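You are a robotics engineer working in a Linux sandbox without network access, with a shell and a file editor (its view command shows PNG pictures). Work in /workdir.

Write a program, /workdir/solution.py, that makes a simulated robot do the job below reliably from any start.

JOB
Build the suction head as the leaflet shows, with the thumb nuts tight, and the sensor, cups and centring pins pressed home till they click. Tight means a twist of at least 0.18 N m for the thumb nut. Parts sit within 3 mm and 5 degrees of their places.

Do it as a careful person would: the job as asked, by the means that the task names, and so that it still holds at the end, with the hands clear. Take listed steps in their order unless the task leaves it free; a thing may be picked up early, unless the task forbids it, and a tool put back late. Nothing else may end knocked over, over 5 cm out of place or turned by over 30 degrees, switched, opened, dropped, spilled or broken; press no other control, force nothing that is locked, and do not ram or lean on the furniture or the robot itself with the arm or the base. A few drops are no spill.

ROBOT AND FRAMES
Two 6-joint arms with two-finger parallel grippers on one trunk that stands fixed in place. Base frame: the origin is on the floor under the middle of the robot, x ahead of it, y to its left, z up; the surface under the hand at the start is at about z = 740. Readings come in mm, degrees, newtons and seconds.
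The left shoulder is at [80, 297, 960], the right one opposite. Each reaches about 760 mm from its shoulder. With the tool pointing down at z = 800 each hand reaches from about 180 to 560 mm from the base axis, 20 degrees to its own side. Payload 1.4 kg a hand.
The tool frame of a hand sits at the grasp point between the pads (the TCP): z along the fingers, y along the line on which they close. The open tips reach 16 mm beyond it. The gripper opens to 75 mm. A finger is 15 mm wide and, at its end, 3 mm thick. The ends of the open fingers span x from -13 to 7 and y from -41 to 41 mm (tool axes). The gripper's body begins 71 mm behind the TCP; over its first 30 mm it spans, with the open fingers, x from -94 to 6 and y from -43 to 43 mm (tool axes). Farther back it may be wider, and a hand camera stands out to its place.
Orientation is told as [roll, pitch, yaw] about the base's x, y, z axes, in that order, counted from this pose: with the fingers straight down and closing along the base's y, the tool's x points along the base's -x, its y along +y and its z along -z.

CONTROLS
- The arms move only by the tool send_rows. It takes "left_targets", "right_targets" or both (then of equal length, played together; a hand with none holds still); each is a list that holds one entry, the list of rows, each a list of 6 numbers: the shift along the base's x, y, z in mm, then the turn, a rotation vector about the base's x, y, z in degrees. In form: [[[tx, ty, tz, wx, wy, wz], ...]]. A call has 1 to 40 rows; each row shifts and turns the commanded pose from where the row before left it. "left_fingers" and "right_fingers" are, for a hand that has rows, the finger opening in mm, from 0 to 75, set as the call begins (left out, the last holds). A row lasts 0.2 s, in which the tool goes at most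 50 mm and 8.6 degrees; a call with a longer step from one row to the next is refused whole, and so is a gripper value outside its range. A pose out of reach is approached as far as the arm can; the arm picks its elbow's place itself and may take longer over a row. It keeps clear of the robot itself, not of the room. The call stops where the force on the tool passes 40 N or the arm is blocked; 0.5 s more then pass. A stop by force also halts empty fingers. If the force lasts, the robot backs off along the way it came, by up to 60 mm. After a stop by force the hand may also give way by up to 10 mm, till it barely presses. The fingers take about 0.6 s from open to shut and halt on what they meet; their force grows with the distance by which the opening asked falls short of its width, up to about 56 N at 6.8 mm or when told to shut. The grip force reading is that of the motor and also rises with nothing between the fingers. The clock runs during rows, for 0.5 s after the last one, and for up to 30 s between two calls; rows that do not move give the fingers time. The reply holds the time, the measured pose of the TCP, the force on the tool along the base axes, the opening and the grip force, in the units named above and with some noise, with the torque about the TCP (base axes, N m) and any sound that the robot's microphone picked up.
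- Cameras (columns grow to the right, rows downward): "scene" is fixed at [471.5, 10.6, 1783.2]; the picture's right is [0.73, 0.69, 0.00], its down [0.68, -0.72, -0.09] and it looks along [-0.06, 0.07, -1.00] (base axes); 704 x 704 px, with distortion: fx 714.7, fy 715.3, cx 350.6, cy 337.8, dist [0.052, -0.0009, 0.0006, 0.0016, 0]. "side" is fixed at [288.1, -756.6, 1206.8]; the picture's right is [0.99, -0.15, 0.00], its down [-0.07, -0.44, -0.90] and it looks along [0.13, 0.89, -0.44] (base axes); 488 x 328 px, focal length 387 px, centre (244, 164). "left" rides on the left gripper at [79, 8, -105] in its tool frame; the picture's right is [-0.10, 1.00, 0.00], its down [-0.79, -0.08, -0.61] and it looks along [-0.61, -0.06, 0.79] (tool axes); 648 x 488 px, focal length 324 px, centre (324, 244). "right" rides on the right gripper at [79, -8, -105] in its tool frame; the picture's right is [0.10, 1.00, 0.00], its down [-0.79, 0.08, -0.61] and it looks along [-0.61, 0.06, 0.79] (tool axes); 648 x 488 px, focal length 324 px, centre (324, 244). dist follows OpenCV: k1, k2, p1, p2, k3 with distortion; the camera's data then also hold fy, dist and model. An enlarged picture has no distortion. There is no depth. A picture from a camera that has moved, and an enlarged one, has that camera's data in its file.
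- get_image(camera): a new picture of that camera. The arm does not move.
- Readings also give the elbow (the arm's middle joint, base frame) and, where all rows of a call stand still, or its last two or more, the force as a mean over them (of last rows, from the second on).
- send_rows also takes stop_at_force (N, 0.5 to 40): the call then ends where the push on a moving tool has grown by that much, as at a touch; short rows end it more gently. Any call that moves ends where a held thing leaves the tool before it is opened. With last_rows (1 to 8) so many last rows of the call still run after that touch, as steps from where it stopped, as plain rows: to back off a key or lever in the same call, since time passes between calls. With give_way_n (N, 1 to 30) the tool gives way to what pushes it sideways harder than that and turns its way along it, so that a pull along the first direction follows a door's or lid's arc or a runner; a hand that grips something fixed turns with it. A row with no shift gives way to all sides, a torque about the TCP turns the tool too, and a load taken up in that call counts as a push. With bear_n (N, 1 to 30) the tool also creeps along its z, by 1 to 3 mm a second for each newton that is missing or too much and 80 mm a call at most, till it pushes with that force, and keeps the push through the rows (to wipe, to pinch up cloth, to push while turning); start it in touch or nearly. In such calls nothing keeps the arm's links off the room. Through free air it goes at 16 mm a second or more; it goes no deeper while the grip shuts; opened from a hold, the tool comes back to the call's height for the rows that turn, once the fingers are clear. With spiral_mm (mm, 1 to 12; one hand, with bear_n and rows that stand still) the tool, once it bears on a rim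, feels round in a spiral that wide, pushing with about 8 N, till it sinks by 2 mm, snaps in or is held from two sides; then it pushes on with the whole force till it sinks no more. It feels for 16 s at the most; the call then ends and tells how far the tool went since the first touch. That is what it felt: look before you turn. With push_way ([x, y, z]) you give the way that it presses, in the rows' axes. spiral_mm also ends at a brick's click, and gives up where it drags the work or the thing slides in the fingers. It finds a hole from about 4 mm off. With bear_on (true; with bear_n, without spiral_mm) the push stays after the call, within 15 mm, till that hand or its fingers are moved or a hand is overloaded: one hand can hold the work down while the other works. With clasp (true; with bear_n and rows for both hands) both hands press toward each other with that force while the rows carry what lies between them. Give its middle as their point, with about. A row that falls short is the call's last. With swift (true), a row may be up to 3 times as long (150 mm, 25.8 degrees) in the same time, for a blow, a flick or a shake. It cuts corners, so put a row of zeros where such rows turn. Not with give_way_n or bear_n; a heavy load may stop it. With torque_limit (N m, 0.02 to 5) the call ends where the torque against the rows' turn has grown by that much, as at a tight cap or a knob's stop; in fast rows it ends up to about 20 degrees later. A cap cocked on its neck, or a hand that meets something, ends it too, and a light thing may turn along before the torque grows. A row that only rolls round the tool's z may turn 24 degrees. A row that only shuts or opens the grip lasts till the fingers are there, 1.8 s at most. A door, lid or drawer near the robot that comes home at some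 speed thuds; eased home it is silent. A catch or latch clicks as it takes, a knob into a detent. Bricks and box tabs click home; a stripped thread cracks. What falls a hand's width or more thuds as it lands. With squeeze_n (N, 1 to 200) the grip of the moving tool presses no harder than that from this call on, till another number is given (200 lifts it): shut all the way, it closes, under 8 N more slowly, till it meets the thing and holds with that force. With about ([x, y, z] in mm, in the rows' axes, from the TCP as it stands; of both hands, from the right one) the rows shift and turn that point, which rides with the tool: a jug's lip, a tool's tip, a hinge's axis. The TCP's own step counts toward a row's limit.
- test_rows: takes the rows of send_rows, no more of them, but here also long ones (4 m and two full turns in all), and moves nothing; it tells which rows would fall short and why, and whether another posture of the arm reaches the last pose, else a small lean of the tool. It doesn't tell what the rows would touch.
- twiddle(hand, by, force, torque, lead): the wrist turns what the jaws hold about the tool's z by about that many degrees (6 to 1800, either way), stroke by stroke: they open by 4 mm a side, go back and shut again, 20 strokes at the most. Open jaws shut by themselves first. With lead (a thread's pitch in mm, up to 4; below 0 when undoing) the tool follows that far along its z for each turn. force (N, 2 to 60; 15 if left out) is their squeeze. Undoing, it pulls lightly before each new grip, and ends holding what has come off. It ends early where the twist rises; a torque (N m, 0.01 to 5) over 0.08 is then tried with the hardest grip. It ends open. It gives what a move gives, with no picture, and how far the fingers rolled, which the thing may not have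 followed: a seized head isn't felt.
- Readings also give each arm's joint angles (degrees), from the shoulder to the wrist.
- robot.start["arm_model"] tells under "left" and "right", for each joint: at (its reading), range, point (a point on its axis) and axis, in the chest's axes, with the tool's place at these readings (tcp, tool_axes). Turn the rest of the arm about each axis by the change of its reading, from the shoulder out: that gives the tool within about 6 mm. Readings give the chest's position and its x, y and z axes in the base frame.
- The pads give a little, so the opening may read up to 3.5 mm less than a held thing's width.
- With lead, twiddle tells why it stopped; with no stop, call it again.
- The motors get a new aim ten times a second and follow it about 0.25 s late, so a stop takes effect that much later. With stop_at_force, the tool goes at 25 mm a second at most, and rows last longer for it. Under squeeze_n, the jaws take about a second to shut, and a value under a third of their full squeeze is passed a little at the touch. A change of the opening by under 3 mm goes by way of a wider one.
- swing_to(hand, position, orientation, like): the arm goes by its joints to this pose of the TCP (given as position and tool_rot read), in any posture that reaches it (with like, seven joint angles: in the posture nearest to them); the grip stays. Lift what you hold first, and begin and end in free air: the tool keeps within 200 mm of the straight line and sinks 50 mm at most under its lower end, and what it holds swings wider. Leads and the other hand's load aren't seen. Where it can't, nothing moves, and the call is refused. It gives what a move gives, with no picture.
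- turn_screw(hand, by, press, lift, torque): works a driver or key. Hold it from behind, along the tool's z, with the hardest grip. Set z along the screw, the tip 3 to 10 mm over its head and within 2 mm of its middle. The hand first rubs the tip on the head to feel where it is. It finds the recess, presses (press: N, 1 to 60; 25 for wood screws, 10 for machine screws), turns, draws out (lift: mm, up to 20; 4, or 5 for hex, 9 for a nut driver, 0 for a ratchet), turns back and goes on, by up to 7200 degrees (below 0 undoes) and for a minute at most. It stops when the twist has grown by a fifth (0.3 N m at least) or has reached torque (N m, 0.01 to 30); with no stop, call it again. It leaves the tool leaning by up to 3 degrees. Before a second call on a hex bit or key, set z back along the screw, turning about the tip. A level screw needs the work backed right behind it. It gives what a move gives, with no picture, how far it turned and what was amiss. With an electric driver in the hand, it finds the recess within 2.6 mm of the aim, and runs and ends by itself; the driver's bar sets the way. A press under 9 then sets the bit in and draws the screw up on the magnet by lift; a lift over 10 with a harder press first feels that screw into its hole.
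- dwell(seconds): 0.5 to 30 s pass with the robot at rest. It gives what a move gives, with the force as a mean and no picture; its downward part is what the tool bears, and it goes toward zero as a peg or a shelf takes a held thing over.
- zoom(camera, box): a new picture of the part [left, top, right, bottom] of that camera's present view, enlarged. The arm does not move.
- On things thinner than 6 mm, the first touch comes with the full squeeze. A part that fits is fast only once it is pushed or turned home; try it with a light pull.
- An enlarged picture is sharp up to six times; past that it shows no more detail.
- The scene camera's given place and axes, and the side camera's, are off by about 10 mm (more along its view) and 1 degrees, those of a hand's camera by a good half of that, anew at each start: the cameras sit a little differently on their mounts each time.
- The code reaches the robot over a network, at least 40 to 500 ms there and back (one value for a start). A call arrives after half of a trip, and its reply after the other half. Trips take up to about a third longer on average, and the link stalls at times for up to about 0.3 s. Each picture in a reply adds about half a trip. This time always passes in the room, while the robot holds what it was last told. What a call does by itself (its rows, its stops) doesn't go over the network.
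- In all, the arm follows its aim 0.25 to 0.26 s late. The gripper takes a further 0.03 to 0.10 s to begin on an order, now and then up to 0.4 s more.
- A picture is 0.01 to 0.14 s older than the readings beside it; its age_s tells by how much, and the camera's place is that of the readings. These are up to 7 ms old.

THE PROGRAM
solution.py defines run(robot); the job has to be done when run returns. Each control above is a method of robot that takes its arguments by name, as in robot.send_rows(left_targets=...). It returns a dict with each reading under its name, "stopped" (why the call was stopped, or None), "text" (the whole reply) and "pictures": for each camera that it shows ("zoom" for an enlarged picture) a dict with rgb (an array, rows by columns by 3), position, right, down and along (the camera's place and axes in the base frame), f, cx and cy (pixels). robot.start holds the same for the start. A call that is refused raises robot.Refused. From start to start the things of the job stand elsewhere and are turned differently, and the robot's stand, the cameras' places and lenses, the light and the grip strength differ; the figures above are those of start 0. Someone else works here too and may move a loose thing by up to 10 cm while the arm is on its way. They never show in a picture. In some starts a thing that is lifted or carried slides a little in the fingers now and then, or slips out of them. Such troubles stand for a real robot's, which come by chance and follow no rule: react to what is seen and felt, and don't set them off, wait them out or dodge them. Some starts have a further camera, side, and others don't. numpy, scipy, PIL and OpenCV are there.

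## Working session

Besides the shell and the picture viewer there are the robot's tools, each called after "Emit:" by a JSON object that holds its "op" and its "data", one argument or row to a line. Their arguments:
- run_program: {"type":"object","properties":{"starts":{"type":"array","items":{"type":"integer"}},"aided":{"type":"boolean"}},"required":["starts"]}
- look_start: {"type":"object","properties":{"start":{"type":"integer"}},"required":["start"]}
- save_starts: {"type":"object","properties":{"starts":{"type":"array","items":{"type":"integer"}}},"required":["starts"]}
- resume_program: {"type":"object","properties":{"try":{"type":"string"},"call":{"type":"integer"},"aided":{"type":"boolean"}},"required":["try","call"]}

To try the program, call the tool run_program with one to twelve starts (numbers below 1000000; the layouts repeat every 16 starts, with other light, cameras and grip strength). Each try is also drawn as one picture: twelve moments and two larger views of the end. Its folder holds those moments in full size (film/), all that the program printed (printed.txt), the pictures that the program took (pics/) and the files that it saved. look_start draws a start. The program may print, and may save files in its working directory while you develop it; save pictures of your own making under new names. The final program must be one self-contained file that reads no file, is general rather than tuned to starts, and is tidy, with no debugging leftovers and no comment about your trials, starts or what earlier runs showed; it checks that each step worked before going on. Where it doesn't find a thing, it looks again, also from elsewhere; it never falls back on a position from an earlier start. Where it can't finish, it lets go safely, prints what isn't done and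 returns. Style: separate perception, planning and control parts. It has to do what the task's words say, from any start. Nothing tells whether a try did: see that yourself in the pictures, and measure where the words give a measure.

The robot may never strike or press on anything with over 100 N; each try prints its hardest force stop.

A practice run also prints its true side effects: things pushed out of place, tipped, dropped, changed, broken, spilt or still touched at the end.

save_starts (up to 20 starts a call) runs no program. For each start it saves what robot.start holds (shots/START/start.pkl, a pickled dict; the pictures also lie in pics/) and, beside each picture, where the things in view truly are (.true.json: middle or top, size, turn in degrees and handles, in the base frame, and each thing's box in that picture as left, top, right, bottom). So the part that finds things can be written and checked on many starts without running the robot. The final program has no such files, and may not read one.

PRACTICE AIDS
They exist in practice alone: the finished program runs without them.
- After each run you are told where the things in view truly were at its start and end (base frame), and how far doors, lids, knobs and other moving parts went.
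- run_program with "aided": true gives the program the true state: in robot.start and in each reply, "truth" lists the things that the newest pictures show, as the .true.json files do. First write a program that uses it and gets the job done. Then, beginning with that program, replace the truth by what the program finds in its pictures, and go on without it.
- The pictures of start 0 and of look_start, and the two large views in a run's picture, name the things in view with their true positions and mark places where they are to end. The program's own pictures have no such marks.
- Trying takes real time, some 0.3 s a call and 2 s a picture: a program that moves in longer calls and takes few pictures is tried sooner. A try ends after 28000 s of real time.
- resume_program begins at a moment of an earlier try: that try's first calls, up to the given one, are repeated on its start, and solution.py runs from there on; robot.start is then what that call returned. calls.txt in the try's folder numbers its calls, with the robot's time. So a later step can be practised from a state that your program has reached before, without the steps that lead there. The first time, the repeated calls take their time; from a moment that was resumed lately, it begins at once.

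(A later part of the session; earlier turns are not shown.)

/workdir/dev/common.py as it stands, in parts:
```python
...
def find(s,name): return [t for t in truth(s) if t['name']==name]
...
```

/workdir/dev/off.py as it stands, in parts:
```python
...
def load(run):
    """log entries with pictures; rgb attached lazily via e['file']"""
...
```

```bash
cd /workdir; cat dev/base.py dev/off.py dev/common.py dev/bundle.py mont.py
```

```text
import numpy as np, pickle, time, os, sys, json
from scipy.spatial.transform import Rotation as Rot
R0=np.diag([-1.,1,-1])
Z=np.array([0,0,1.])
def rot(axis,deg): 
    axis=np.asarray(axis,float); return Rot.from_rotvec(axis/np.linalg.norm(axis)*np.radians(deg)).as_matrix()
def read_R(e): return Rot.from_euler('xyz',e,degrees=True).as_matrix()@R0
def toolR(yaw,lean=0,side=0): return rot(Z,yaw)@rot([0,1,0],-lean)@rot([1,0,0],side)@R0
class Kin:
    def __init__(s,h,chest=(0,0,960)):
        s.sg=1 if h=='right' else -1
        s.o=np.array([60,-300*s.sg,0.])+chest
        s.lo=np.array([-148,-88,2,-88,2,-118.]); s.hi=np.array([173,118,175,88,178,118.])
    def fk(s,q):
        a=s.sg*q[0]; A=rot(Z,a); r=A[:,0]
        d=lambda t: r*np.sin(np.radians(t))+Z*np.cos(np.radians(t))
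        t=q[1]+q[2]+q[3]
        W=s.o+20*r+264*d(q[1])+252.25*d(q[1]+q[2]-13.76)+73.9*d(t)
        R=A@rot([0,1,0],t-180)@rot([1,0,0],-s.sg*(q[4]-90))@rot(Z,-s.sg*q[5])@R0
        return W+166.3*R[:,2]+44.0*R[:,0],R
    def ik(s,p,R):
        W=p-166.3*R[:,2]-44.0*R[:,0]-s.o
        a=np.degrees(np.arctan2(W[1],W[0]))
        M=rot(Z,-a)@R@R0
        e=Rot.from_matrix(M).as_euler('YXZ',degrees=True)
        t=e[0]+180
        h=np.hypot(W[0],W[1])-20-73.9*np.sin(np.radians(t)); v=W[2]-73.9*np.cos(np.radians(t))
        L=np.hypot(h,v)
        if L>=516.2: return None
        b=np.degrees(np.arccos((L*L-264**2-252.25**2)/(2*264*252.25)))
        q2=np.degrees(np.arctan2(h,v)-np.arctan2(252.25*np.sin(np.radians(b)),264+252.25*np.cos(np.radians(b))))
        return np.array([s.sg*a,q2,b+13.76,t-q2-b-13.76,90-s.sg*e[1],-s.sg*e[2]])
    def ok(s,p,R,m=2):
        q=s.ik(np.asarray(p,float),R)
        return q is not None and (q>s.lo+m).all() and (q<s.hi-m).all() and q[2]>24
def qof(r,h): return np.delete(r[h+'_joint angles'],2)
class Dev:
    def __init__(s,robot):
        s.robot=robot; s.r=robot.start; s.log=[]; s.n=0
        s.kin={h:Kin(h) for h in('left','right')}
        s.cmd={h:[np.array(s.r[h+'_position']),read_R(s.r[h+'_tool_rot'])] for h in('left','right')}
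    def call(s,name,**kw):
        r=getattr(s.robot,name)(**kw); s.n+=1
        if 'left_position' in r: s.r=r
        s.log.append(dict(name=name,kw=kw,r={k:v for k,v in r.items() if k!='pictures'},state={k:v for k,v in s.r.items() if k!='pictures'},cmd={h:list(v) for h,v in s.cmd.items()},pics={c:{k:v for k,v in p.items() if k!='rgb'} for c,p in r['pictures'].items()},n=s.n))
        return r
    def save(s): pickle.dump(s.log,open('log.pkl','wb'))
    def go(s,h,p,R=None,f=None,v=40,w=8,still=1,quiet=False,**kw):
        p=np.array(p,float); p0,Ra=s.cmd[h]
        if R is None: R=Ra
        d=p-p0; ww=Rot.from_matrix(R@Ra.T).as_rotvec(degrees=True)
        n=int(max(np.linalg.norm(d)/v,np.linalg.norm(ww)/w))+1
        for i in range(1,n+1):
            if not s.kin[h].ok(p0+d*i/n,Rot.from_rotvec(ww*i/n,degrees=True).as_matrix()@Ra):
                print('UNREACHABLE',h,p,i,n); return None
        kw[h+'_targets']=[[list(np.r_[d,ww]/n)]*n+[[0]*6]*still]
        if f is not None: kw[h+'_fingers']=f
        s.cmd[h]=[p,R]
        r=s.call('send_rows',**kw)
        if not quiet: print(s.n,h,np.round(p,1),'->',np.round(np.array(r[h+'_position'])-p,1),r[h+'_tool_rot'],r[h+'_wrist_force'],r[h+'_opening'],r['stopped'],r['time_s'])
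        return r
    def pic(s,c): return s.call('get_image',camera=c)['pictures'][c]
    def zoom(s,c,pic,P,mag):
        x=np.array(P)-pic['position']; H,W=pic['rgb'].shape[:2]
        u=pic['cx']+pic['f']*(x@pic['right'])/(x@pic['along']); v=pic['cy']+pic['f']*(x@pic['down'])/(x@pic['along'])
        w,h=W/mag/2,H/mag/2; u=np.clip(u,w,W-w); v=np.clip(v,h,H-h)
        return s.call('zoom',camera=c,box=[int(u-w),int(v-h),int(u+w),int(v+h)])['pictures']['zoom']
"""offline helpers"""
import sys, glob, pickle, json, cv2, numpy as np
sys.path.insert(0,'/workdir'); sys.path.insert(0,'/workdir/dev')
from mont import montage
def load(run):
    """log entries with pictures; rgb attached lazily via e['file']"""
    L=pickle.load(open(f'/workdir/runs/{run}/log.pkl','rb'))
    files=sorted(f for f in glob.glob(f'/workdir/runs/{run}/pics/*.png') if not f.split('/')[-1].startswith('000_'))
    P=[e for e in L if e['pics']]
    assert len(P)==len(files),(len(P),len(files))
    for e,f in zip(P,files):
        e['file']=f; e['cam']=e['kw']['camera']; e['pic']=list(e['pics'].values())[0]
    return L,P
def rgb(e): return cv2.imread(e['file'])[:,:,::-1].copy()
def src(*names):
    ns={}
    for f in sorted(glob.glob('/workdir/src/*.py')):
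        if not names or any(f.split('/')[-1].startswith(n) for n in names): exec(compile(open(f).read(),f,'exec'),ns)
    return ns
def draw(G,view,things,T,screens=(),img=None,col=(0,255,255),s=1):
    if img is None: img=cv2.resize(view.rgb[:,:,::-1],None,fx=s,fy=s,interpolation=cv2.INTER_CUBIC).copy()
    for k,(shape,at) in enumerate(things):
        others=[(sh,T@a) for j,(sh,a) in enumerate(things) if j!=k]
        _,px,_=G['visible_edges'](view,shape,T@at,others+list(screens),4)
        for u,v in px: img[int(round((v+.5)*s-.5)),int(round((u+.5)*s-.5))]=col
    return img
import sys; sys.path.insert(0,'/workdir/dev')
from off import *
from bundle import bundle
import base
G=src('a','b','d'); globals().update(G)
def fingers(gap):
    out=[]
    for s in(-1,1):
        st=[(16,6.3,-6.1,0,2.85),(-10.7,6.3,-28.8,.7,7.6),(-46.5,6.3,-63.5,3.9,22.5)]
        sec=[[(f,s*i,z),(f,s*o,z),(b,s*i,z),(b,s*o,z)] for z,f,b,i,o in st]
        A,B,C=np.array(sec,float)
        pcs=[Solid(np.r_[A,B],lines=[(A[1],B[1]),(A[2],B[2]),(A[0],A[1]),(A[0],A[2])]),Solid(np.r_[B,C],lines=[(B[1],C[1]),(B[2],B[2]*.5+C[2]*.5)]),box((-95,7),(s*4,s*24),(-70,-46.5),drawn=False)]
        out.append((Shape(*pcs),pose([0,s*(gap/2-.1),0])))
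    out.append((Shape(box((-95,7),(-43,43),(-100,-62))),np.eye(4)))
    return out
def mount(h):
    s=1 if h=='right' else -1
    r=unit([0.0972*s,0.9953,0]); a=unit([-0.6096,0.0595*s,0.7905]); d=np.cross(a,r)
    return pose([79.3,-7.75*s,-104.6],Rotation.from_matrix(np.c_[r,d,a]).as_matrix())
def V(e): return View(dict(e['pic'],rgb=rgb(e)))
def calib(P,h):
    T0=inverse(mount(h)); vs=[V(e) for e in P if e['cam']==h and e['pic']['f']<330][:6]; th=fingers(75)[:2]
    c=[shifted(T0,[x,y,0]) for x in(-6,0,6) for y in(-6,0,6)]
    f=max((fit(vs[:2],th,t,spread_of(5,.4),reach=10) for t in c),key=lambda f:f.support)
    return fit(vs,th,f.T,spread_of(5,.4),reach=4).T
def truth(s):
    th={}
    for f in glob.glob(f'/workdir/shots/{s}/pics/*.true.json'):
        for t in json.load(open(f))['things']: th[(t['name'],tuple(t['centre']))]=t
    return list(th.values())
def find(s,name): return [t for t in truth(s) if t['name']==name]
def at(t): return pose(t['centre'][:2]+[t['foot_top_z'][0]],turn(t['yaw']*Z))
"""fit shape dimensions + per-group poses to many views (dev only)"""
import numpy as np, math
def bundle(G,make,par,groups,free=None,reaches=(6,4,3,3,3),prior=3.0,quiet=False):
    """make(par,info)->[(shape,at)]; groups: dict(T,spread,views=[(view,info)],screens)"""
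    globals().update({k:G[k] for k in ('inverse','apply','nudged','edge_candidates','step_between')})
    par=dict(par); free=free or list(par); n=len(free); p0=dict(par)
    for g in groups: g.setdefault('T0',g['T'].copy())
    for reach in reaches:
        H=np.zeros((n+6*len(groups),)*2); b=np.zeros(len(H)); sup=[]; res=[]
        cache={}
        for gi,g in enumerate(groups):
            T=g['T']; c=T[:3,3]; idx=np.r_[np.arange(n),n+6*gi+np.arange(6)]
            for view,info in g['views']:
                if info not in cache: cache[info]=[make(par,info)]+[make(dict(par,**{k:par[k]+1e-3}),info) for k in free]
                ms=cache[info]; things=ms[0]
                for k,(shape,at) in enumerate(things):
                    S=T@at; eye=inverse(S)[:3,3]; step=4*max(np.linalg.norm(eye-shape.middle),60)/view.f
                    loc,tan=shape.edges(eye,step); pts=apply(S,loc)
                    keep=(pts[:,2]>25)&view.holds(view.project(pts))&~shape.hides(eye,loc)
                    for o,a in [(s,T@a) for j,(s,a) in enumerate(things) if j!=k]+list(g.get('screens',())):
                        B=inverse(a); keep&=~o.hides(B[:3,3],apply(B,pts),0.8)
                    if not keep.any(): continue
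                    p=pts[keep]; px=view.project(p); al=view.project(p+0.01*tan[keep]@S[:3,:3].T)-px; al/=np.linalg.norm(al,axis=1,keepdims=True)+1e-12
                    nr=np.c_[-al[:,1],al[:,0]]
                    wh,wt=edge_candidates(view,px,nr,reach); sg=max(0.8,reach*0.3)
                    lk=wt*np.exp(-.5*(wh/sg)**2); tot=lk.sum(1); tr=tot/(tot+.15); miss=(lk*wh).sum(1)/(tot+1e-9)
                    sup.append(lk.max(1)); res.append(miss[tr>.6])
                    sl=np.c_[nr,-(p[:,:2]*nr).sum(1)/p[:,2]]*(view.f/p[:,2])[:,None]
                    Jp=[]
                    for m in ms[1:]:
                        sh2,at2=m[k]; l2,_=sh2.edges(eye,step)
                        if len(l2)!=len(loc): Jp.append(np.zeros(len(p))); continue
                        d=(apply(T@at2,l2[keep])-p)/1e-3; d[np.linalg.norm(d,axis=1)>5]=0
                        Jp.append((d*sl).sum(1))
                    J=np.c_[np.array(Jp).T.reshape(len(p),n),sl,np.cross(p-c,sl)*math.pi/180]
                    Wt=J*(tr/4)[:,None]; H[np.ix_(idx,idx)]+=Wt.T@J; b[idx]+=Wt.T@miss
            Pi=np.linalg.inv(g['spread']); i6=idx[n:]; H[np.ix_(i6,i6)]+=Pi; b[i6]-=Pi@step_between(g['T0'],T)
        H[:n,:n]+=np.eye(n)/prior**2; b[:n]-=np.array([par[k]-p0[k] for k in free])/prior**2
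        x=np.linalg.solve(H,b)
        for k,dx in zip(free,x): par[k]+=dx
        for gi,g in enumerate(groups): g['T']=nudged(g['T'],x[n+6*gi:n+6*gi+6])
    sd=np.sqrt(np.diag(np.linalg.inv(H))[:n])
    if not quiet: print('support %.2f rms %.2f'%(np.concatenate(sup).mean(),np.concatenate(res).std()),' '.join('%s=%.2f(%.2f)'%(k,par[k],s) for k,s in zip(free,sd)))
    return par
import sys, cv2, numpy as np
def montage(files, out, cols=2, size=None, label=True):
    ims=[cv2.imread(f) if isinstance(f,str) else f for f in files]
    if size: ims=[cv2.resize(im,(size,int(size*im.shape[0]/im.shape[1])),interpolation=cv2.INTER_AREA) for im in ims]
    H=max(i.shape[0] for i in ims); W=max(i.shape[1] for i in ims)
    rows=(len(ims)+cols-1)//cols
    M=np.zeros((rows*H,cols*W,3),np.uint8)
    for k,im in enumerate(ims):
        im=im.copy()
        if label and isinstance(files[k],str): cv2.putText(im,files[k].split('/')[-1][:-4],(3,14),0,0.5,(0,255,255),1)
        M[k//cols*H:k//cols*H+im.shape[0],k%cols*W:k%cols*W+im.shape[1]]=im
    cv2.imwrite(out,M)
if __name__=='__main__':
    montage(sys.argv[4:],sys.argv[1],int(sys.argv[2]),int(sys.argv[3]) or None)
```

View /workdir/start0/pics/000_scene.png

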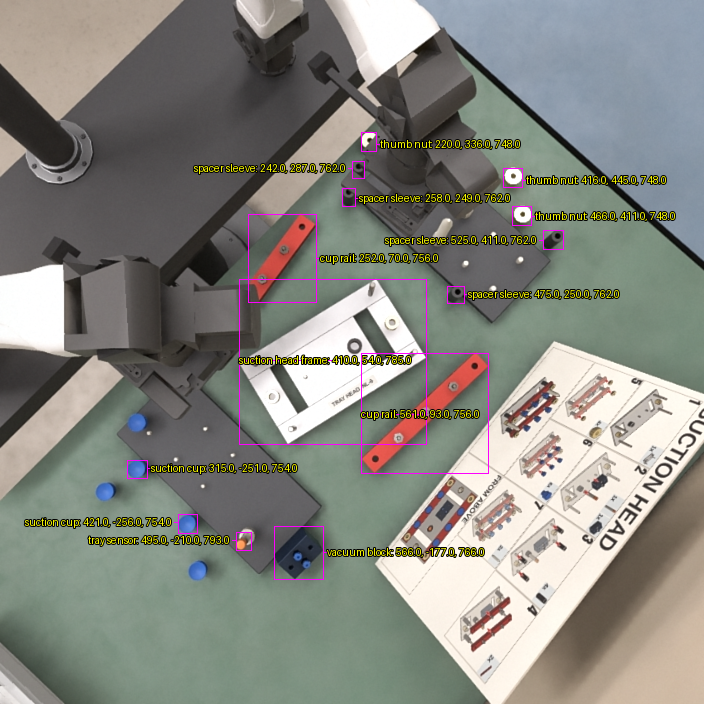

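```bash
cd /workdir; cat dev/e1.py dev/m_frame.py dev/m_arm.py dev/m_finger.py; ls runs/004_start0/pics | grep png | tr '\n' ' '; ls shots/0 shots/0/pics; python3 -c "
import json
d=json.load(open('shots/0/pics/000_scene.true.json'))
print(d.keys())
for t in d['things']: print(t)
" | cut -c1-400
```

```text
def run(robot):
    d=Dev(robot)
    T={}
    for t in robot.start['truth']: T.setdefault(t['name'],[]).append(t)
    F=np.array(T['suction head frame'][0]['centre'])
    d.go('left',[200,450,940],toolR(30)); d.go('right',[200,-450,940],toolR(-30))
    sc=d.pic('scene')
    for n in T:
        if n in ('suction head frame','cup rail'):
            for t in T[n]: d.zoom('scene',sc,t['centre'],3.3)
    rng=np.random.default_rng(1)
    for h,sg in(('right',1),('left',-1)):
        k=d.kin[h]
        d.go(h,[300,-150*sg,930],toolR(20*sg))
        cnt=0
        while cnt<14:
            p=F+np.array([rng.uniform(-120,60),rng.uniform(-200,60)*sg,rng.uniform(85,150)])
            az=np.degrees(np.arctan2(p[1]-k.o[1],p[0]-k.o[0]))
            R=rot(Z,az)@rot([0,1,0],-rng.uniform(-10,30))@rot([1,0,0],rng.uniform(-10,10))@rot(Z,rng.uniform(-70,70))@R0
            c=p+R@[79,0,-105]; a=R@[-.61,0,.79]; x=F-[0,0,40]-c
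            if not k.ok(p,R) or x@a/np.linalg.norm(x)<0.88 or c[2]<900: continue
            if d.go(h,p,R) is None: continue
            d.pic(h); cnt+=1
        d.go(h,[300,-150*sg,930],toolR(20*sg))
        if h=='right':
            for n in ('vacuum block','tray sensor','suction cup','cup rail'):
                P=np.array(T[n][-1 if n=='cup rail' else 0]['centre'])
                az=np.degrees(np.arctan2(P[1]-k.o[1],P[0]-k.o[0]))
                for lean,back in((35,70),(10,20)):
                    p=P-rot(Z,az)@[back,0,0]; p[2]=865
                    if d.go(h,p,toolR(az,lean)) is None: continue
                    pic=d.pic(h); d.zoom(h,pic,P,2.5)
        else:
            for n,P in (('nut',T['thumb nut'][0]['centre']),('pin',[380,300,800]),('stud',F+[0,60,0])):
                P=np.array(P)
                az=np.degrees(np.arctan2(P[1]-k.o[1],P[0]-k.o[0]))
                for lean,back in((35,90),(10,40)):
                    p=P-rot(Z,az)@[back,0,0]; p[2]=890
                    if d.go(h,p,toolR(az,lean)) is None: continue
                    pic=d.pic(h); d.zoom(h,pic,P,2.)
        d.go(h,[300,-150*sg,930],toolR(20*sg))
        d.go(h,[200,-450*sg,940],toolR(-30*sg))
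    d.pic('scene')
    d.save()
from common import *
def frame(p,info=None):
    t=p['t']; b=p['b']; y=p['wy']
    P=[box((-120,120),(y,70),(b,t)),box((-120,120),(-70,-y),(b,t)),box((-120,p['w0']),(-y,y),(b,t)),box((p['w1'],p['w2']),(-y,y),(b,t)),box((p['w3'],120),(-y,y),(b,t))]
    P+=[Lathe([(p['sr'],t),(p['sr'],89),(p['sr']-1,90)],(x*p['sx'],y*p['sy'],0),smooth=(1,)) for x in(-1,1) for y in(-1,1)]
    P+=[Lathe([(p['br'],t),(p['br'],p['bh'])],(x*p['bx'],0,0),rings=[(p['bi'],p['bh'])]) for x in(-1,1)]
    P+=[Lathe([(p['cr'],t),(p['cr'],p['ch'])],(p['cx'],0,0),rings=[(p['ci'],p['ch'])])]+[Lathe([(p['dr'],t),(p['dr'],p['dh']-1),(p['dr']-1,p['dh'])],(x,0,0),smooth=(1,)) for x in(p['d0'],p['d1'])]
    return [(Shape(*P),np.eye(4))]
par=dict(t=13,b=6,wy=40,w0=-86,w1=-66,w2=60,w3=85,sr=4,sx=100,sy=55,br=10,bh=31,bx=103,bi=5.3,cr=11,ch=31,cx=37.5,ci=6.3,dr=3,dh=24,d0=-47,d1=-9)
groups=[]; F=frame(par)
for s in(0,14,15):
    L,P=load(f'004_start{s}'); W=at(find(s,'suction head frame')[0])
    for h in('right','left'):
        M=calib(P,h); sc=[(a,M@b) for a,b in fingers(75)]
        for e in [e for e in P if e['cam']==h and e['pic']['f']<330][:14]:
            v=V(e); T=inverse(v.told)@W
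            f=max((fit([v],F,t,spread_of(15,5),sc,reach=12,rounds=4) for t in search(v,F,T,sc,reach=45,rolls=(-6,-3,0,3,6))),key=lambda s:s.support)
            if f.support<.4: print('low',s,h,e['file'],f.support); continue
            groups.append(dict(T=f.T,spread=spread_of(15,5),views=[(v,0)],screens=sc,s=s,h=h,M=M,st=e['state'],W=W,file=e['file']))
par=bundle(G,frame,par,groups,reaches=(10,8,6,5,4,3,3,3))
pickle.dump([{k:v for k,v in g.items() if k not in('views','screens')} for g in groups],open('/workdir/dev/calib.pkl','wb'))
montage([draw(G,g['views'][0][0],frame(par),g['T'],g['screens'],s=2)[:600] for g in groups[20:23:2]],'/workdir/v/a.png',1)
from common import *
from scipy.optimize import least_squares
np.set_printoptions(suppress=True,linewidth=170,precision=2)
C=pickle.load(open('calib.pkl','rb'))
for s in(0,14,15):
  L,P=load(f'004_start{s}'); byf={e['file']:e for e in P}
  for h in('right','left'):
    k=base.Kin(h); gs=[g for g in C if g['s']==s and g['h']==h]
    Q=np.array([base.qof(g['st'],h) for g in gs]); TT=[g['W']@inverse(g['T'])@g['M'] for g in gs]
    QC=np.array([k.ik(*byf[g['file']]['cmd'][h]) for g in gs]); Qp=np.vstack([Q[0],Q[:-1]])
    def res(x,mode):
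        out=[]
        for q,t,qp in zip(Q,TT,Qp):
            d=x[:6].copy()
            p,R=k.fk(q); r=np.hypot(*(p-k.o)[:2])/400
            d[1]+=x[18]*(r-1); d[2]+=x[19]*(np.sin(np.radians(q[1]+q[2]))-1); d[3]+=x[20]*np.sin(np.radians(q[1]+q[2]+q[3]))
            if mode: d+=x[21:27]*np.sign(q-qp)
            p,R=k.fk(q+d); T=pose(p,R)
            T=nudged(T,x[6:12],np.array([450,50,740.]))@nudged(np.eye(4),x[12:18])
            out.append(step_between(T,t)*[1,1,1,3,3,3])
        return np.r_[np.ravel(out),x[:6]/10,x[6:12]/[4,4,4,.2,.2,1],x[12:18]/[3,3,3,1,1,1],x[18:]/10]
    for mode in(0,1):
        r=least_squares(res,np.zeros(27),args=(mode,),loss='soft_l1')
        E=(r.fun[:6*len(Q)].reshape(-1,6)/[1,1,1,3,3,3])
        print(s,h,mode,np.linalg.norm(E[:,:3],axis=1).round(1),r.x[21:])
    print('   lag rms',(QC-Q).std(0))
import sys; sys.path.insert(0,'/workdir/dev')
from off import *
from bundle import bundle
import base
G=src('a','b','d'); globals().update(G)
def make(p,gap):
    out=[]
    for s in(-1,1):
        # stations: z, front x, back x, inner y, outer y
        st=[(16,p['xf'],p['b0'],0,p['o0']),(p['z1'],p['xf'],p['b1'],p['i1'],p['o1']),(p['z2'],p['xf'],p['b2'],p['i2'],p['o2'])]
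        sec=[[(f,s*i,z),(f,s*o,z),(b,s*i,z),(b,s*o,z)] for z,f,b,i,o in st]
        A,B,C=np.array(sec,float)
        pcs=[Solid(np.r_[A,B],lines=[(A[1],B[1]),(A[2],B[2]),(A[0],A[1]),(A[0],A[2])]),Solid(np.r_[B,C],lines=[(B[1],C[1]),(B[2],B[2]*.5+C[2]*.5)])]
        out.append((Shape(*pcs),pose([0,s*(gap/2+p['g']),0])))
    return out
par=dict(xf=6.5,b0=-5.5,o0=2.8,z1=-9,b1=-26,i1=0.5,o1=7.5,z2=-48,b2=-62,i2=1.5,o2=23,g=0)
def mount(h):
    s=1 if h=='right' else -1
    r=unit([0.0972*s,0.9953,0]); a=unit([-0.6096,0.0595*s,0.7905]); d=np.cross(a,r)
    return pose([79.3,-7.75*s,-104.6],Rotation.from_matrix(np.c_[r,d,a]).as_matrix())
L,P=load('005_start0')
vs=[(View(dict(e['pic'],rgb=rgb(e))),e['state']['right_opening']) for e in P[-12:]]
T=inverse(mount('right'))
T=search(vs[0][0],make(par,75),T,reach=25,rolls=(-1,0,1))[0]
T=fit([vs[0][0]],make(par,75),T,spread_of(5,.6),reach=12).T
g=[dict(T=T,T0=inverse(mount('right')),spread=spread_of(5,.3),views=vs)]
par=bundle(G,make,par,g,free=[k for k in par if k not in('xf',)],reaches=(14,12,10,8,6,4,3,3,3))
print(step_between(mount('right'),inverse(g[0]['T'])).round(2))
for i in range(16):
    s=pickle.load(open(f'/workdir/shots/{i}/start.pkl','rb'))
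    for h in('left','right'):
        v=View(s['pictures'][h]); T0=inverse(mount(h)); th=make(par,s[h+'_opening'])
        f=max((fit([v],th,t,spread_of(5,.6),reach=8) for t in search(v,th,T0,reach=30,rolls=(-1,0,1))),key=lambda f:f.support)
        print(i,h,round(f.support,2),step_between(mount(h),inverse(f.T)).round(1),end=' | ' if h=='left' else '\n')
        if f.support>.5: g.append(dict(T=f.T,T0=T0,spread=spread_of(4,.5),views=[(v,s[h+'_opening'])]))
par=bundle(G,make,par,g,reaches=(4,3,3,3))
print(np.mean([step_between(inverse(x['T0']),inverse(x['T'])) for x in g],0).round(2),np.std([step_between(inverse(x['T0']),inverse(x['T'])) for x in g],0).round(2))
montage([draw(G,vs[k][0],make(par,vs[k][1]),g[0]['T']) for k in(0,7)],'/workdir/v/a.png',2)
000_left.png 000_right.png 000_scene.png 000_side.png 004_scene.png 005_zoom.png 006_zoom.png 007_zoom.png 011_right.png 013_right.png 016_right.png 018_right.png 020_right.png 023_right.png 025_right.png 027_right.png 030_right.png 032_right.png 035_right.png 037_right.png 040_right.png 042_right.png 046_right.png 047_zoom.png 049_right.png 050_zoom.png 052_right.png 054_zoom.png 056_right.png 057_zoom.png 059_right.png 060_zoom.png 063_right.png 064_zoom.png 067_right.png 068_zoom.png 074_left.png 077_left.png 079_left.png 081_left.png 084_left.png 086_left.png 088_left.png 091_left.png 093_left.png 096_left.png 098_left.png 101_left.png 103_left.png 106_left.png 110_left.png 111_zoom.png 113_left.png 114_zoom.png 116_left.png 117_zoom.png 120_left.png 121_zoom.png 123_left.png 124_zoom.png 126_left.png 127_zoom.png 131_scene.png shots/0:
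pics
start.pkl

shots/0/pics:
000_left.json
000_left.png
000_left.true.json
000_right.json
000_right.png
000_right.true.json
000_scene.json
000_scene.png
000_scene.true.json
000_side.json
000_side.png
000_side.true.json
dict_keys(['time_s', 'things'])
{'name': 'suction head frame', 'centre': [410.0, 54.0, 785.0], 'size': [240.0, 140.0, 90.0], 'yaw': 75.0, 'tilt': 0, 'foot_top_z': [740.0, 830.0], 'box': [239, 279, 426, 444]}
{'name': 'vacuum block', 'centre': [566.0, -177.0, 766.0], 'size': [56.0, 36.0, 41.0], 'yaw': 88.0, 'tilt': 23, 'foot_top_z': [740.0, 792.0], 'box': [274, 526, 323, 579]}
{'name': 'spacer sleeve', 'centre': [525.0, 411.0, 762.0], 'size': [18.0, 18.0, 45.0], 'yaw': -169.0, 'tilt': 0, 'foot_top_z': [740.0, 785.0], 'box': [543, 230, 563, 249]}
{'name': 'spacer sleeve', 'centre': [258.0, 249.0, 762.0], 'size': [18.0, 18.0, 45.0], 'yaw': 111.0, 'tilt': 0, 'foot_top_z': [740.0, 785.0], 'box': [342, 188, 355, 206]}
{'name': 'spacer sleeve', 'centre': [475.0, 250.0, 762.0], 'size': [18.0, 18.0, 45.0], 'yaw': 10.0, 'tilt': 0, 'foot_top_z': [740.0, 785.0], 'box': [447, 286, 464, 303]}
{'name': 'spacer sleeve', 'centre': [242.0, 287.0, 762.0], 'size': [18.0, 18.0, 45.0], 'yaw': -161.0, 'tilt': 0, 'foot_top_z': [740.0, 785.0], 'box': [352, 161, 364, 178]}
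{'name': 'cup rail', 'centre': [252.0, 70.0, 756.0], 'size': [230.0, 28.0, 33.0], 'yaw': -82.0, 'tilt': 0, 'foot_top_z': [740.0, 773.0], 'box': [248, 214, 316, 302]}
{'name': 'cup rail', 'centre': [561.0, 93.0, 756.0], 'size': [230.0, 28.0, 33.0], 'yaw': 86.0, 'tilt': 0, 'foot_top_z': [740.0, 773.0], 'box': [361, 353, 488, 473]}
{'name': 'tray sensor', 'centre': [495.0, -210.0, 793.0], 'size': [12.0, 12.0, 82.0], 'yaw': 90.0, 'tilt': 0, 'foot_top_z': [752.0, 834.0], 'box': [236, 532, 251, 550]}
{'name': 'thumb nut', 'centre': [416.0, 445.0, 748.0], 'size': [26.0, 26.0, 17.0], 'yaw': -91.0, 'tilt': 0, 'foot_top_z': [740.0, 757.0], 'box': [503, 168, 522, 187]}
{'name': 'thumb nut', 'centre': [350.0, 358.0, 760.0], 'size': [26.0, 26.0, 17.0], 'yaw': 170.0, 'tilt': 0, 'foot_top_z': [752.0, 769.0]}
{'name': 'thumb nut', 'centre': [220.0, 336.0, 748.0], 'size': [26.0, 26.0, 17.0], 'yaw': -50.0, 'tilt': 0, 'foot_top_z': [740.0, 757.0], 'box': [361, 132, 376, 151]}
{'name': 'thumb nut', 'centre': [466.0, 411.0, 748.0], 'size': [26.0, 26.0, 17.0], 'yaw': -88.0, 'tilt': 0, 'foot_top_z': [740.0, 757.0], 'box': [512, 206, 531, 225]}
{'name': 'suction cup', 'centre': [421.0, -256.0, 754.0], 'size': [24.0, 24.0, 28.0], 'yaw': -15.0, 'tilt': 0, 'foot_top_z': [740.0, 768.0], 'box': [178, 514, 197, 533]}
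{'name': 'suction cup', 'centre': [315.0, -251.0, 754.0], 'size': [24.0, 24.0, 28.0], 'yaw': 164.0, 'tilt': 0, 'foot_top_z': [740.0, 768.0], 'box': [127, 460, 147, 478]}
{'name': 'suction cup', 'centre': [259.0, -98.0, 754.0], 'size': [24.0, 24.0, 28.0], 'yaw': 109.0, 'tilt': 0, 'foot_top_z': [740.0, 768.0]}
```

```bash
cd /workdir; P=runs/004_start0/pics; python3 mont.py v/a.png 3 600 $P/047_zoom.png $P/050_zoom.png $P/054_zoom.png $P/057_zoom.png $P/060_zoom.png $P/064_zoom.png $P/068_zoom.png $P/111_zoom.png $P/114_zoom.png $P/117_zoom.png $P/121_zoom.png $P/124_zoom.png
```

```text
(no output)
```

View /workdir/v/a.png

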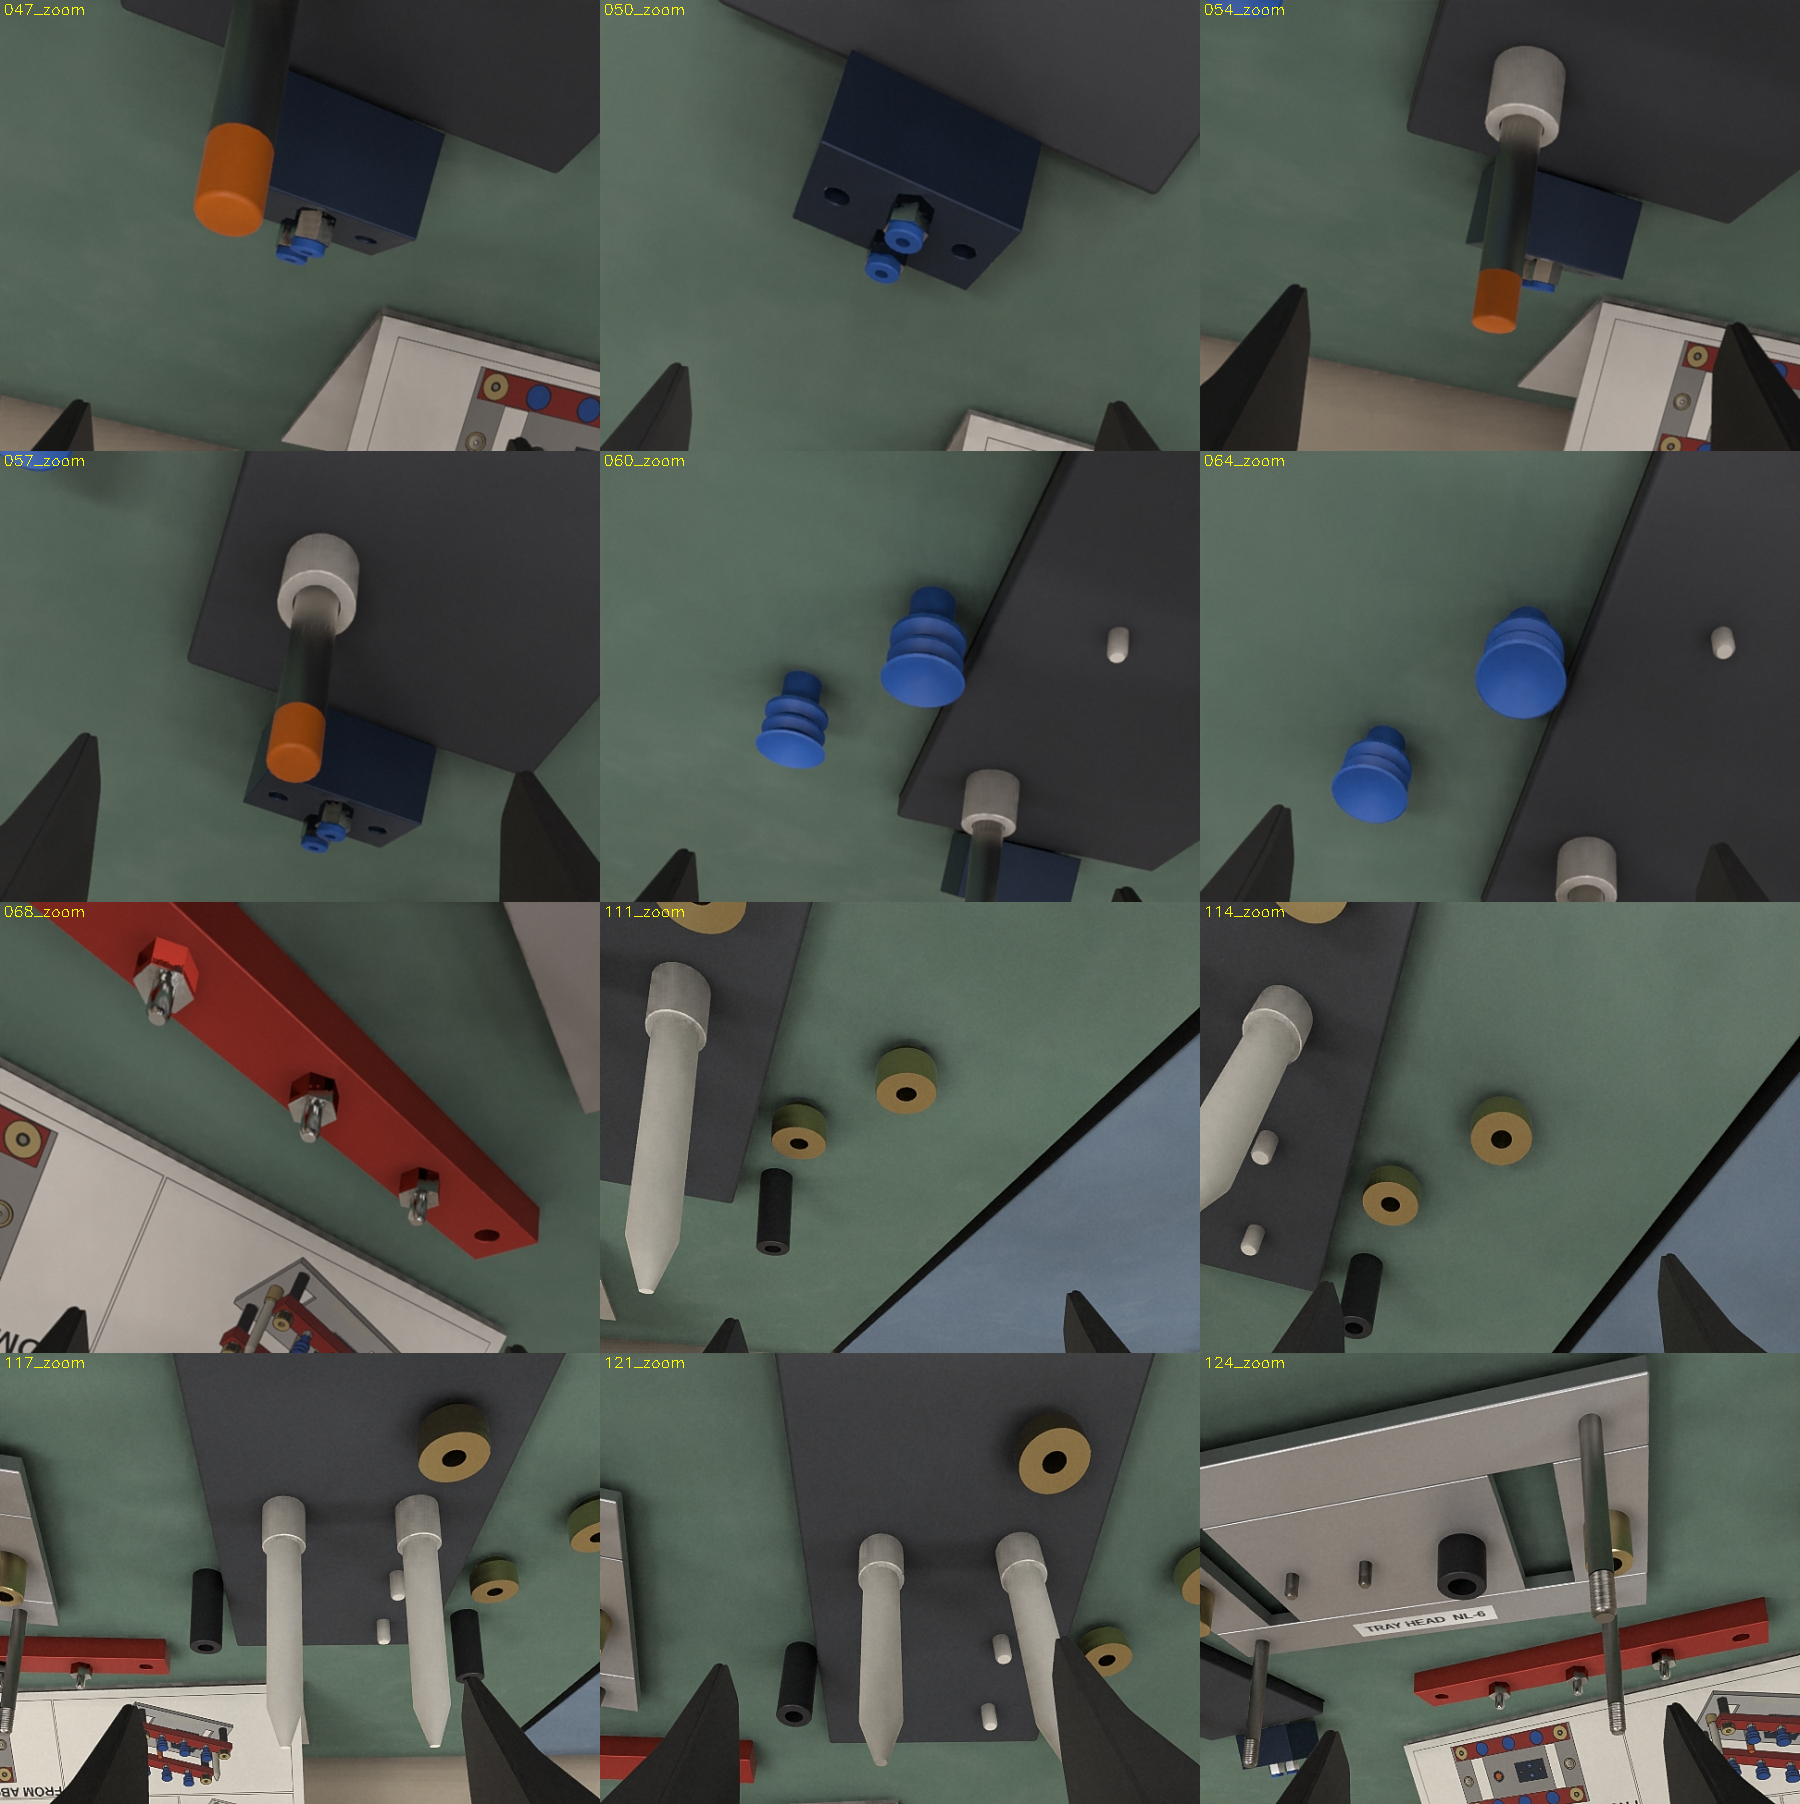

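```bash
cd /workdir; for s in 14 15; do ls runs/004_start$s/pics | grep zoom.png | tr '\n' ' '; echo; done; python3 - <<'E'
import pickle,numpy as np,sys
sys.path.insert(0,'dev')
from common import *
for s in range(16):
    st=pickle.load(open(f'shots/{s}/start.pkl','rb')); p=st['pictures']['scene']; F=find(s,'suction head frame')[0]
    print(s,np.round(p['position']),np.round(p['along'],2),round(p['f']),p['rgb'].shape[:2],'side' in st['pictures'],F['centre'],F['yaw'],F['foot_top_z'][0],[(r['centre'][:2],r['yaw']) for r in find(s,'cup rail')])
E
python3 mont.py v/a.png 4 480 $(ls runs/004_start14/pics/*zoom.png | tail -n +4 | head -12) $(ls runs/004_start15/pics/*zoom.png | tail -n +4| head -12)
```

```text
004_zoom.png 005_zoom.png 006_zoom.png 046_zoom.png 050_zoom.png 053_zoom.png 057_zoom.png 060_zoom.png 064_zoom.png 108_zoom.png 111_zoom.png 114_zoom.png 118_zoom.png 121_zoom.png 124_zoom.png 
004_zoom.png 005_zoom.png 006_zoom.png 045_zoom.png 048_zoom.png 052_zoom.png 055_zoom.png 058_zoom.png 062_zoom.png 065_zoom.png 106_zoom.png 110_zoom.png 113_zoom.png 117_zoom.png 120_zoom.png 123_zoom.png 
0 [ 472.   11. 1783.] [-0.06  0.07 -1.  ] 715 (704, 704) True [410.0, 54.0, 785.0] 75.0 740.0 [([252.0, 70.0], -82.0), ([561.0, 93.0], 86.0)]
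1 [ 797.   45. 2084.] [-0.3   0.   -0.95] 969 (704, 704) True [446.0, 37.0, 785.0] -87.0 740.0 [([325.0, 109.0], 83.0), ([567.0, 32.0], -93.0)]
2 [ 700. -160. 2115.] [-0.27  0.11 -0.96] 950 (704, 704) True [479.0, 15.0, 785.0] -90.0 740.0 [([297.0, -48.0], -84.0), ([594.0, -27.0], 84.0)]
3 [ 186. -207. 1773.] [ 0.29  0.19 -0.94] 663 (704, 704) True [428.0, -78.0, 785.0] -91.0 740.0 [([307.0, -109.0], -97.0), ([580.0, -75.0], -90.0)]
4 [ 632.  377. 1723.] [-0.26 -0.19 -0.95] 609 (704, 704) True [420.0, 158.0, 785.0] -97.0 740.0 [([283.0, 138.0], -96.0), ([540.0, 140.0], 92.0)]
5 [  56.  196. 2148.] [ 0.25 -0.13 -0.96] 844 (704, 704) True [456.0, 63.0, 785.0] -92.0 740.0 [([340.0, 67.0], -92.0), ([606.0, 78.0], -94.0)]
6 [ 270. -120. 1836.] [ 0.11  0.12 -0.99] 583 (704, 704) True [507.0, 4.0, 785.0] -89.0 740.0 [([360.0, 11.0], -84.0), ([631.0, -66.0], -93.0)]
7 [  95.  240. 2130.] [ 0.29 -0.24 -0.93] 851 (704, 704) True [500.0, -75.0, 785.0] -90.0 740.0 [([371.0, -17.0], -89.0), ([665.0, -57.0], 95.0)]
8 [ 555.   64. 1814.] [-0.2  -0.   -0.98] 688 (704, 704) True [439.0, 30.0, 785.0] -94.0 740.0 [([277.0, 54.0], 92.0), ([582.0, -12.0], -74.0)]
9 [ 519.  201. 1795.] [-0.08 -0.07 -0.99] 744 (704, 704) True [470.0, 125.0, 785.0] -93.0 740.0 [([287.0, 129.0], 97.0), ([580.0, 154.0], -89.0)]
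10 [ 214. -107. 1824.] [ 0.19  0.11 -0.98] 674 (704, 704) True [447.0, 79.0, 785.0] -95.0 740.0 [([330.0, 94.0], -88.0), ([569.0, 43.0], -85.0)]
11 [ 548.  -10. 1810.] [-0.14  0.05 -0.99] 664 (704, 704) True [522.0, 46.0, 785.0] -90.0 740.0 [([372.0, 30.0], -92.0), ([659.0, 26.0], -103.0)]
12 [ 212. -114. 1754.] [ 0.25  0.24 -0.94] 702 (704, 704) True [399.0, 61.0, 785.0] -78.0 740.0 [([267.0, 107.0], 93.0), ([530.0, 75.0], -90.0)]
13 [ 224. -252. 1815.] [ 0.25  0.29 -0.92] 825 (704, 704) True [484.0, 74.0, 785.0] -90.0 740.0 [([358.0, 112.0], -88.0), ([610.0, 71.0], -85.0)]
14 [ 164.  439. 2116.] [ 0.15 -0.23 -0.96] 826 (704, 704) True [477.0, 125.0, 785.0] -88.0 740.0 [([320.0, 159.0], -74.0), ([607.0, 79.0], -89.0)]
15 [ 322. -146. 2164.] [ 0.06  0.11 -0.99] 969 (704, 704) True [375.0, 55.0, 785.0] -89.0 740.0 [([266.0, 112.0], -90.0), ([495.0, 102.0], 81.0)]
```

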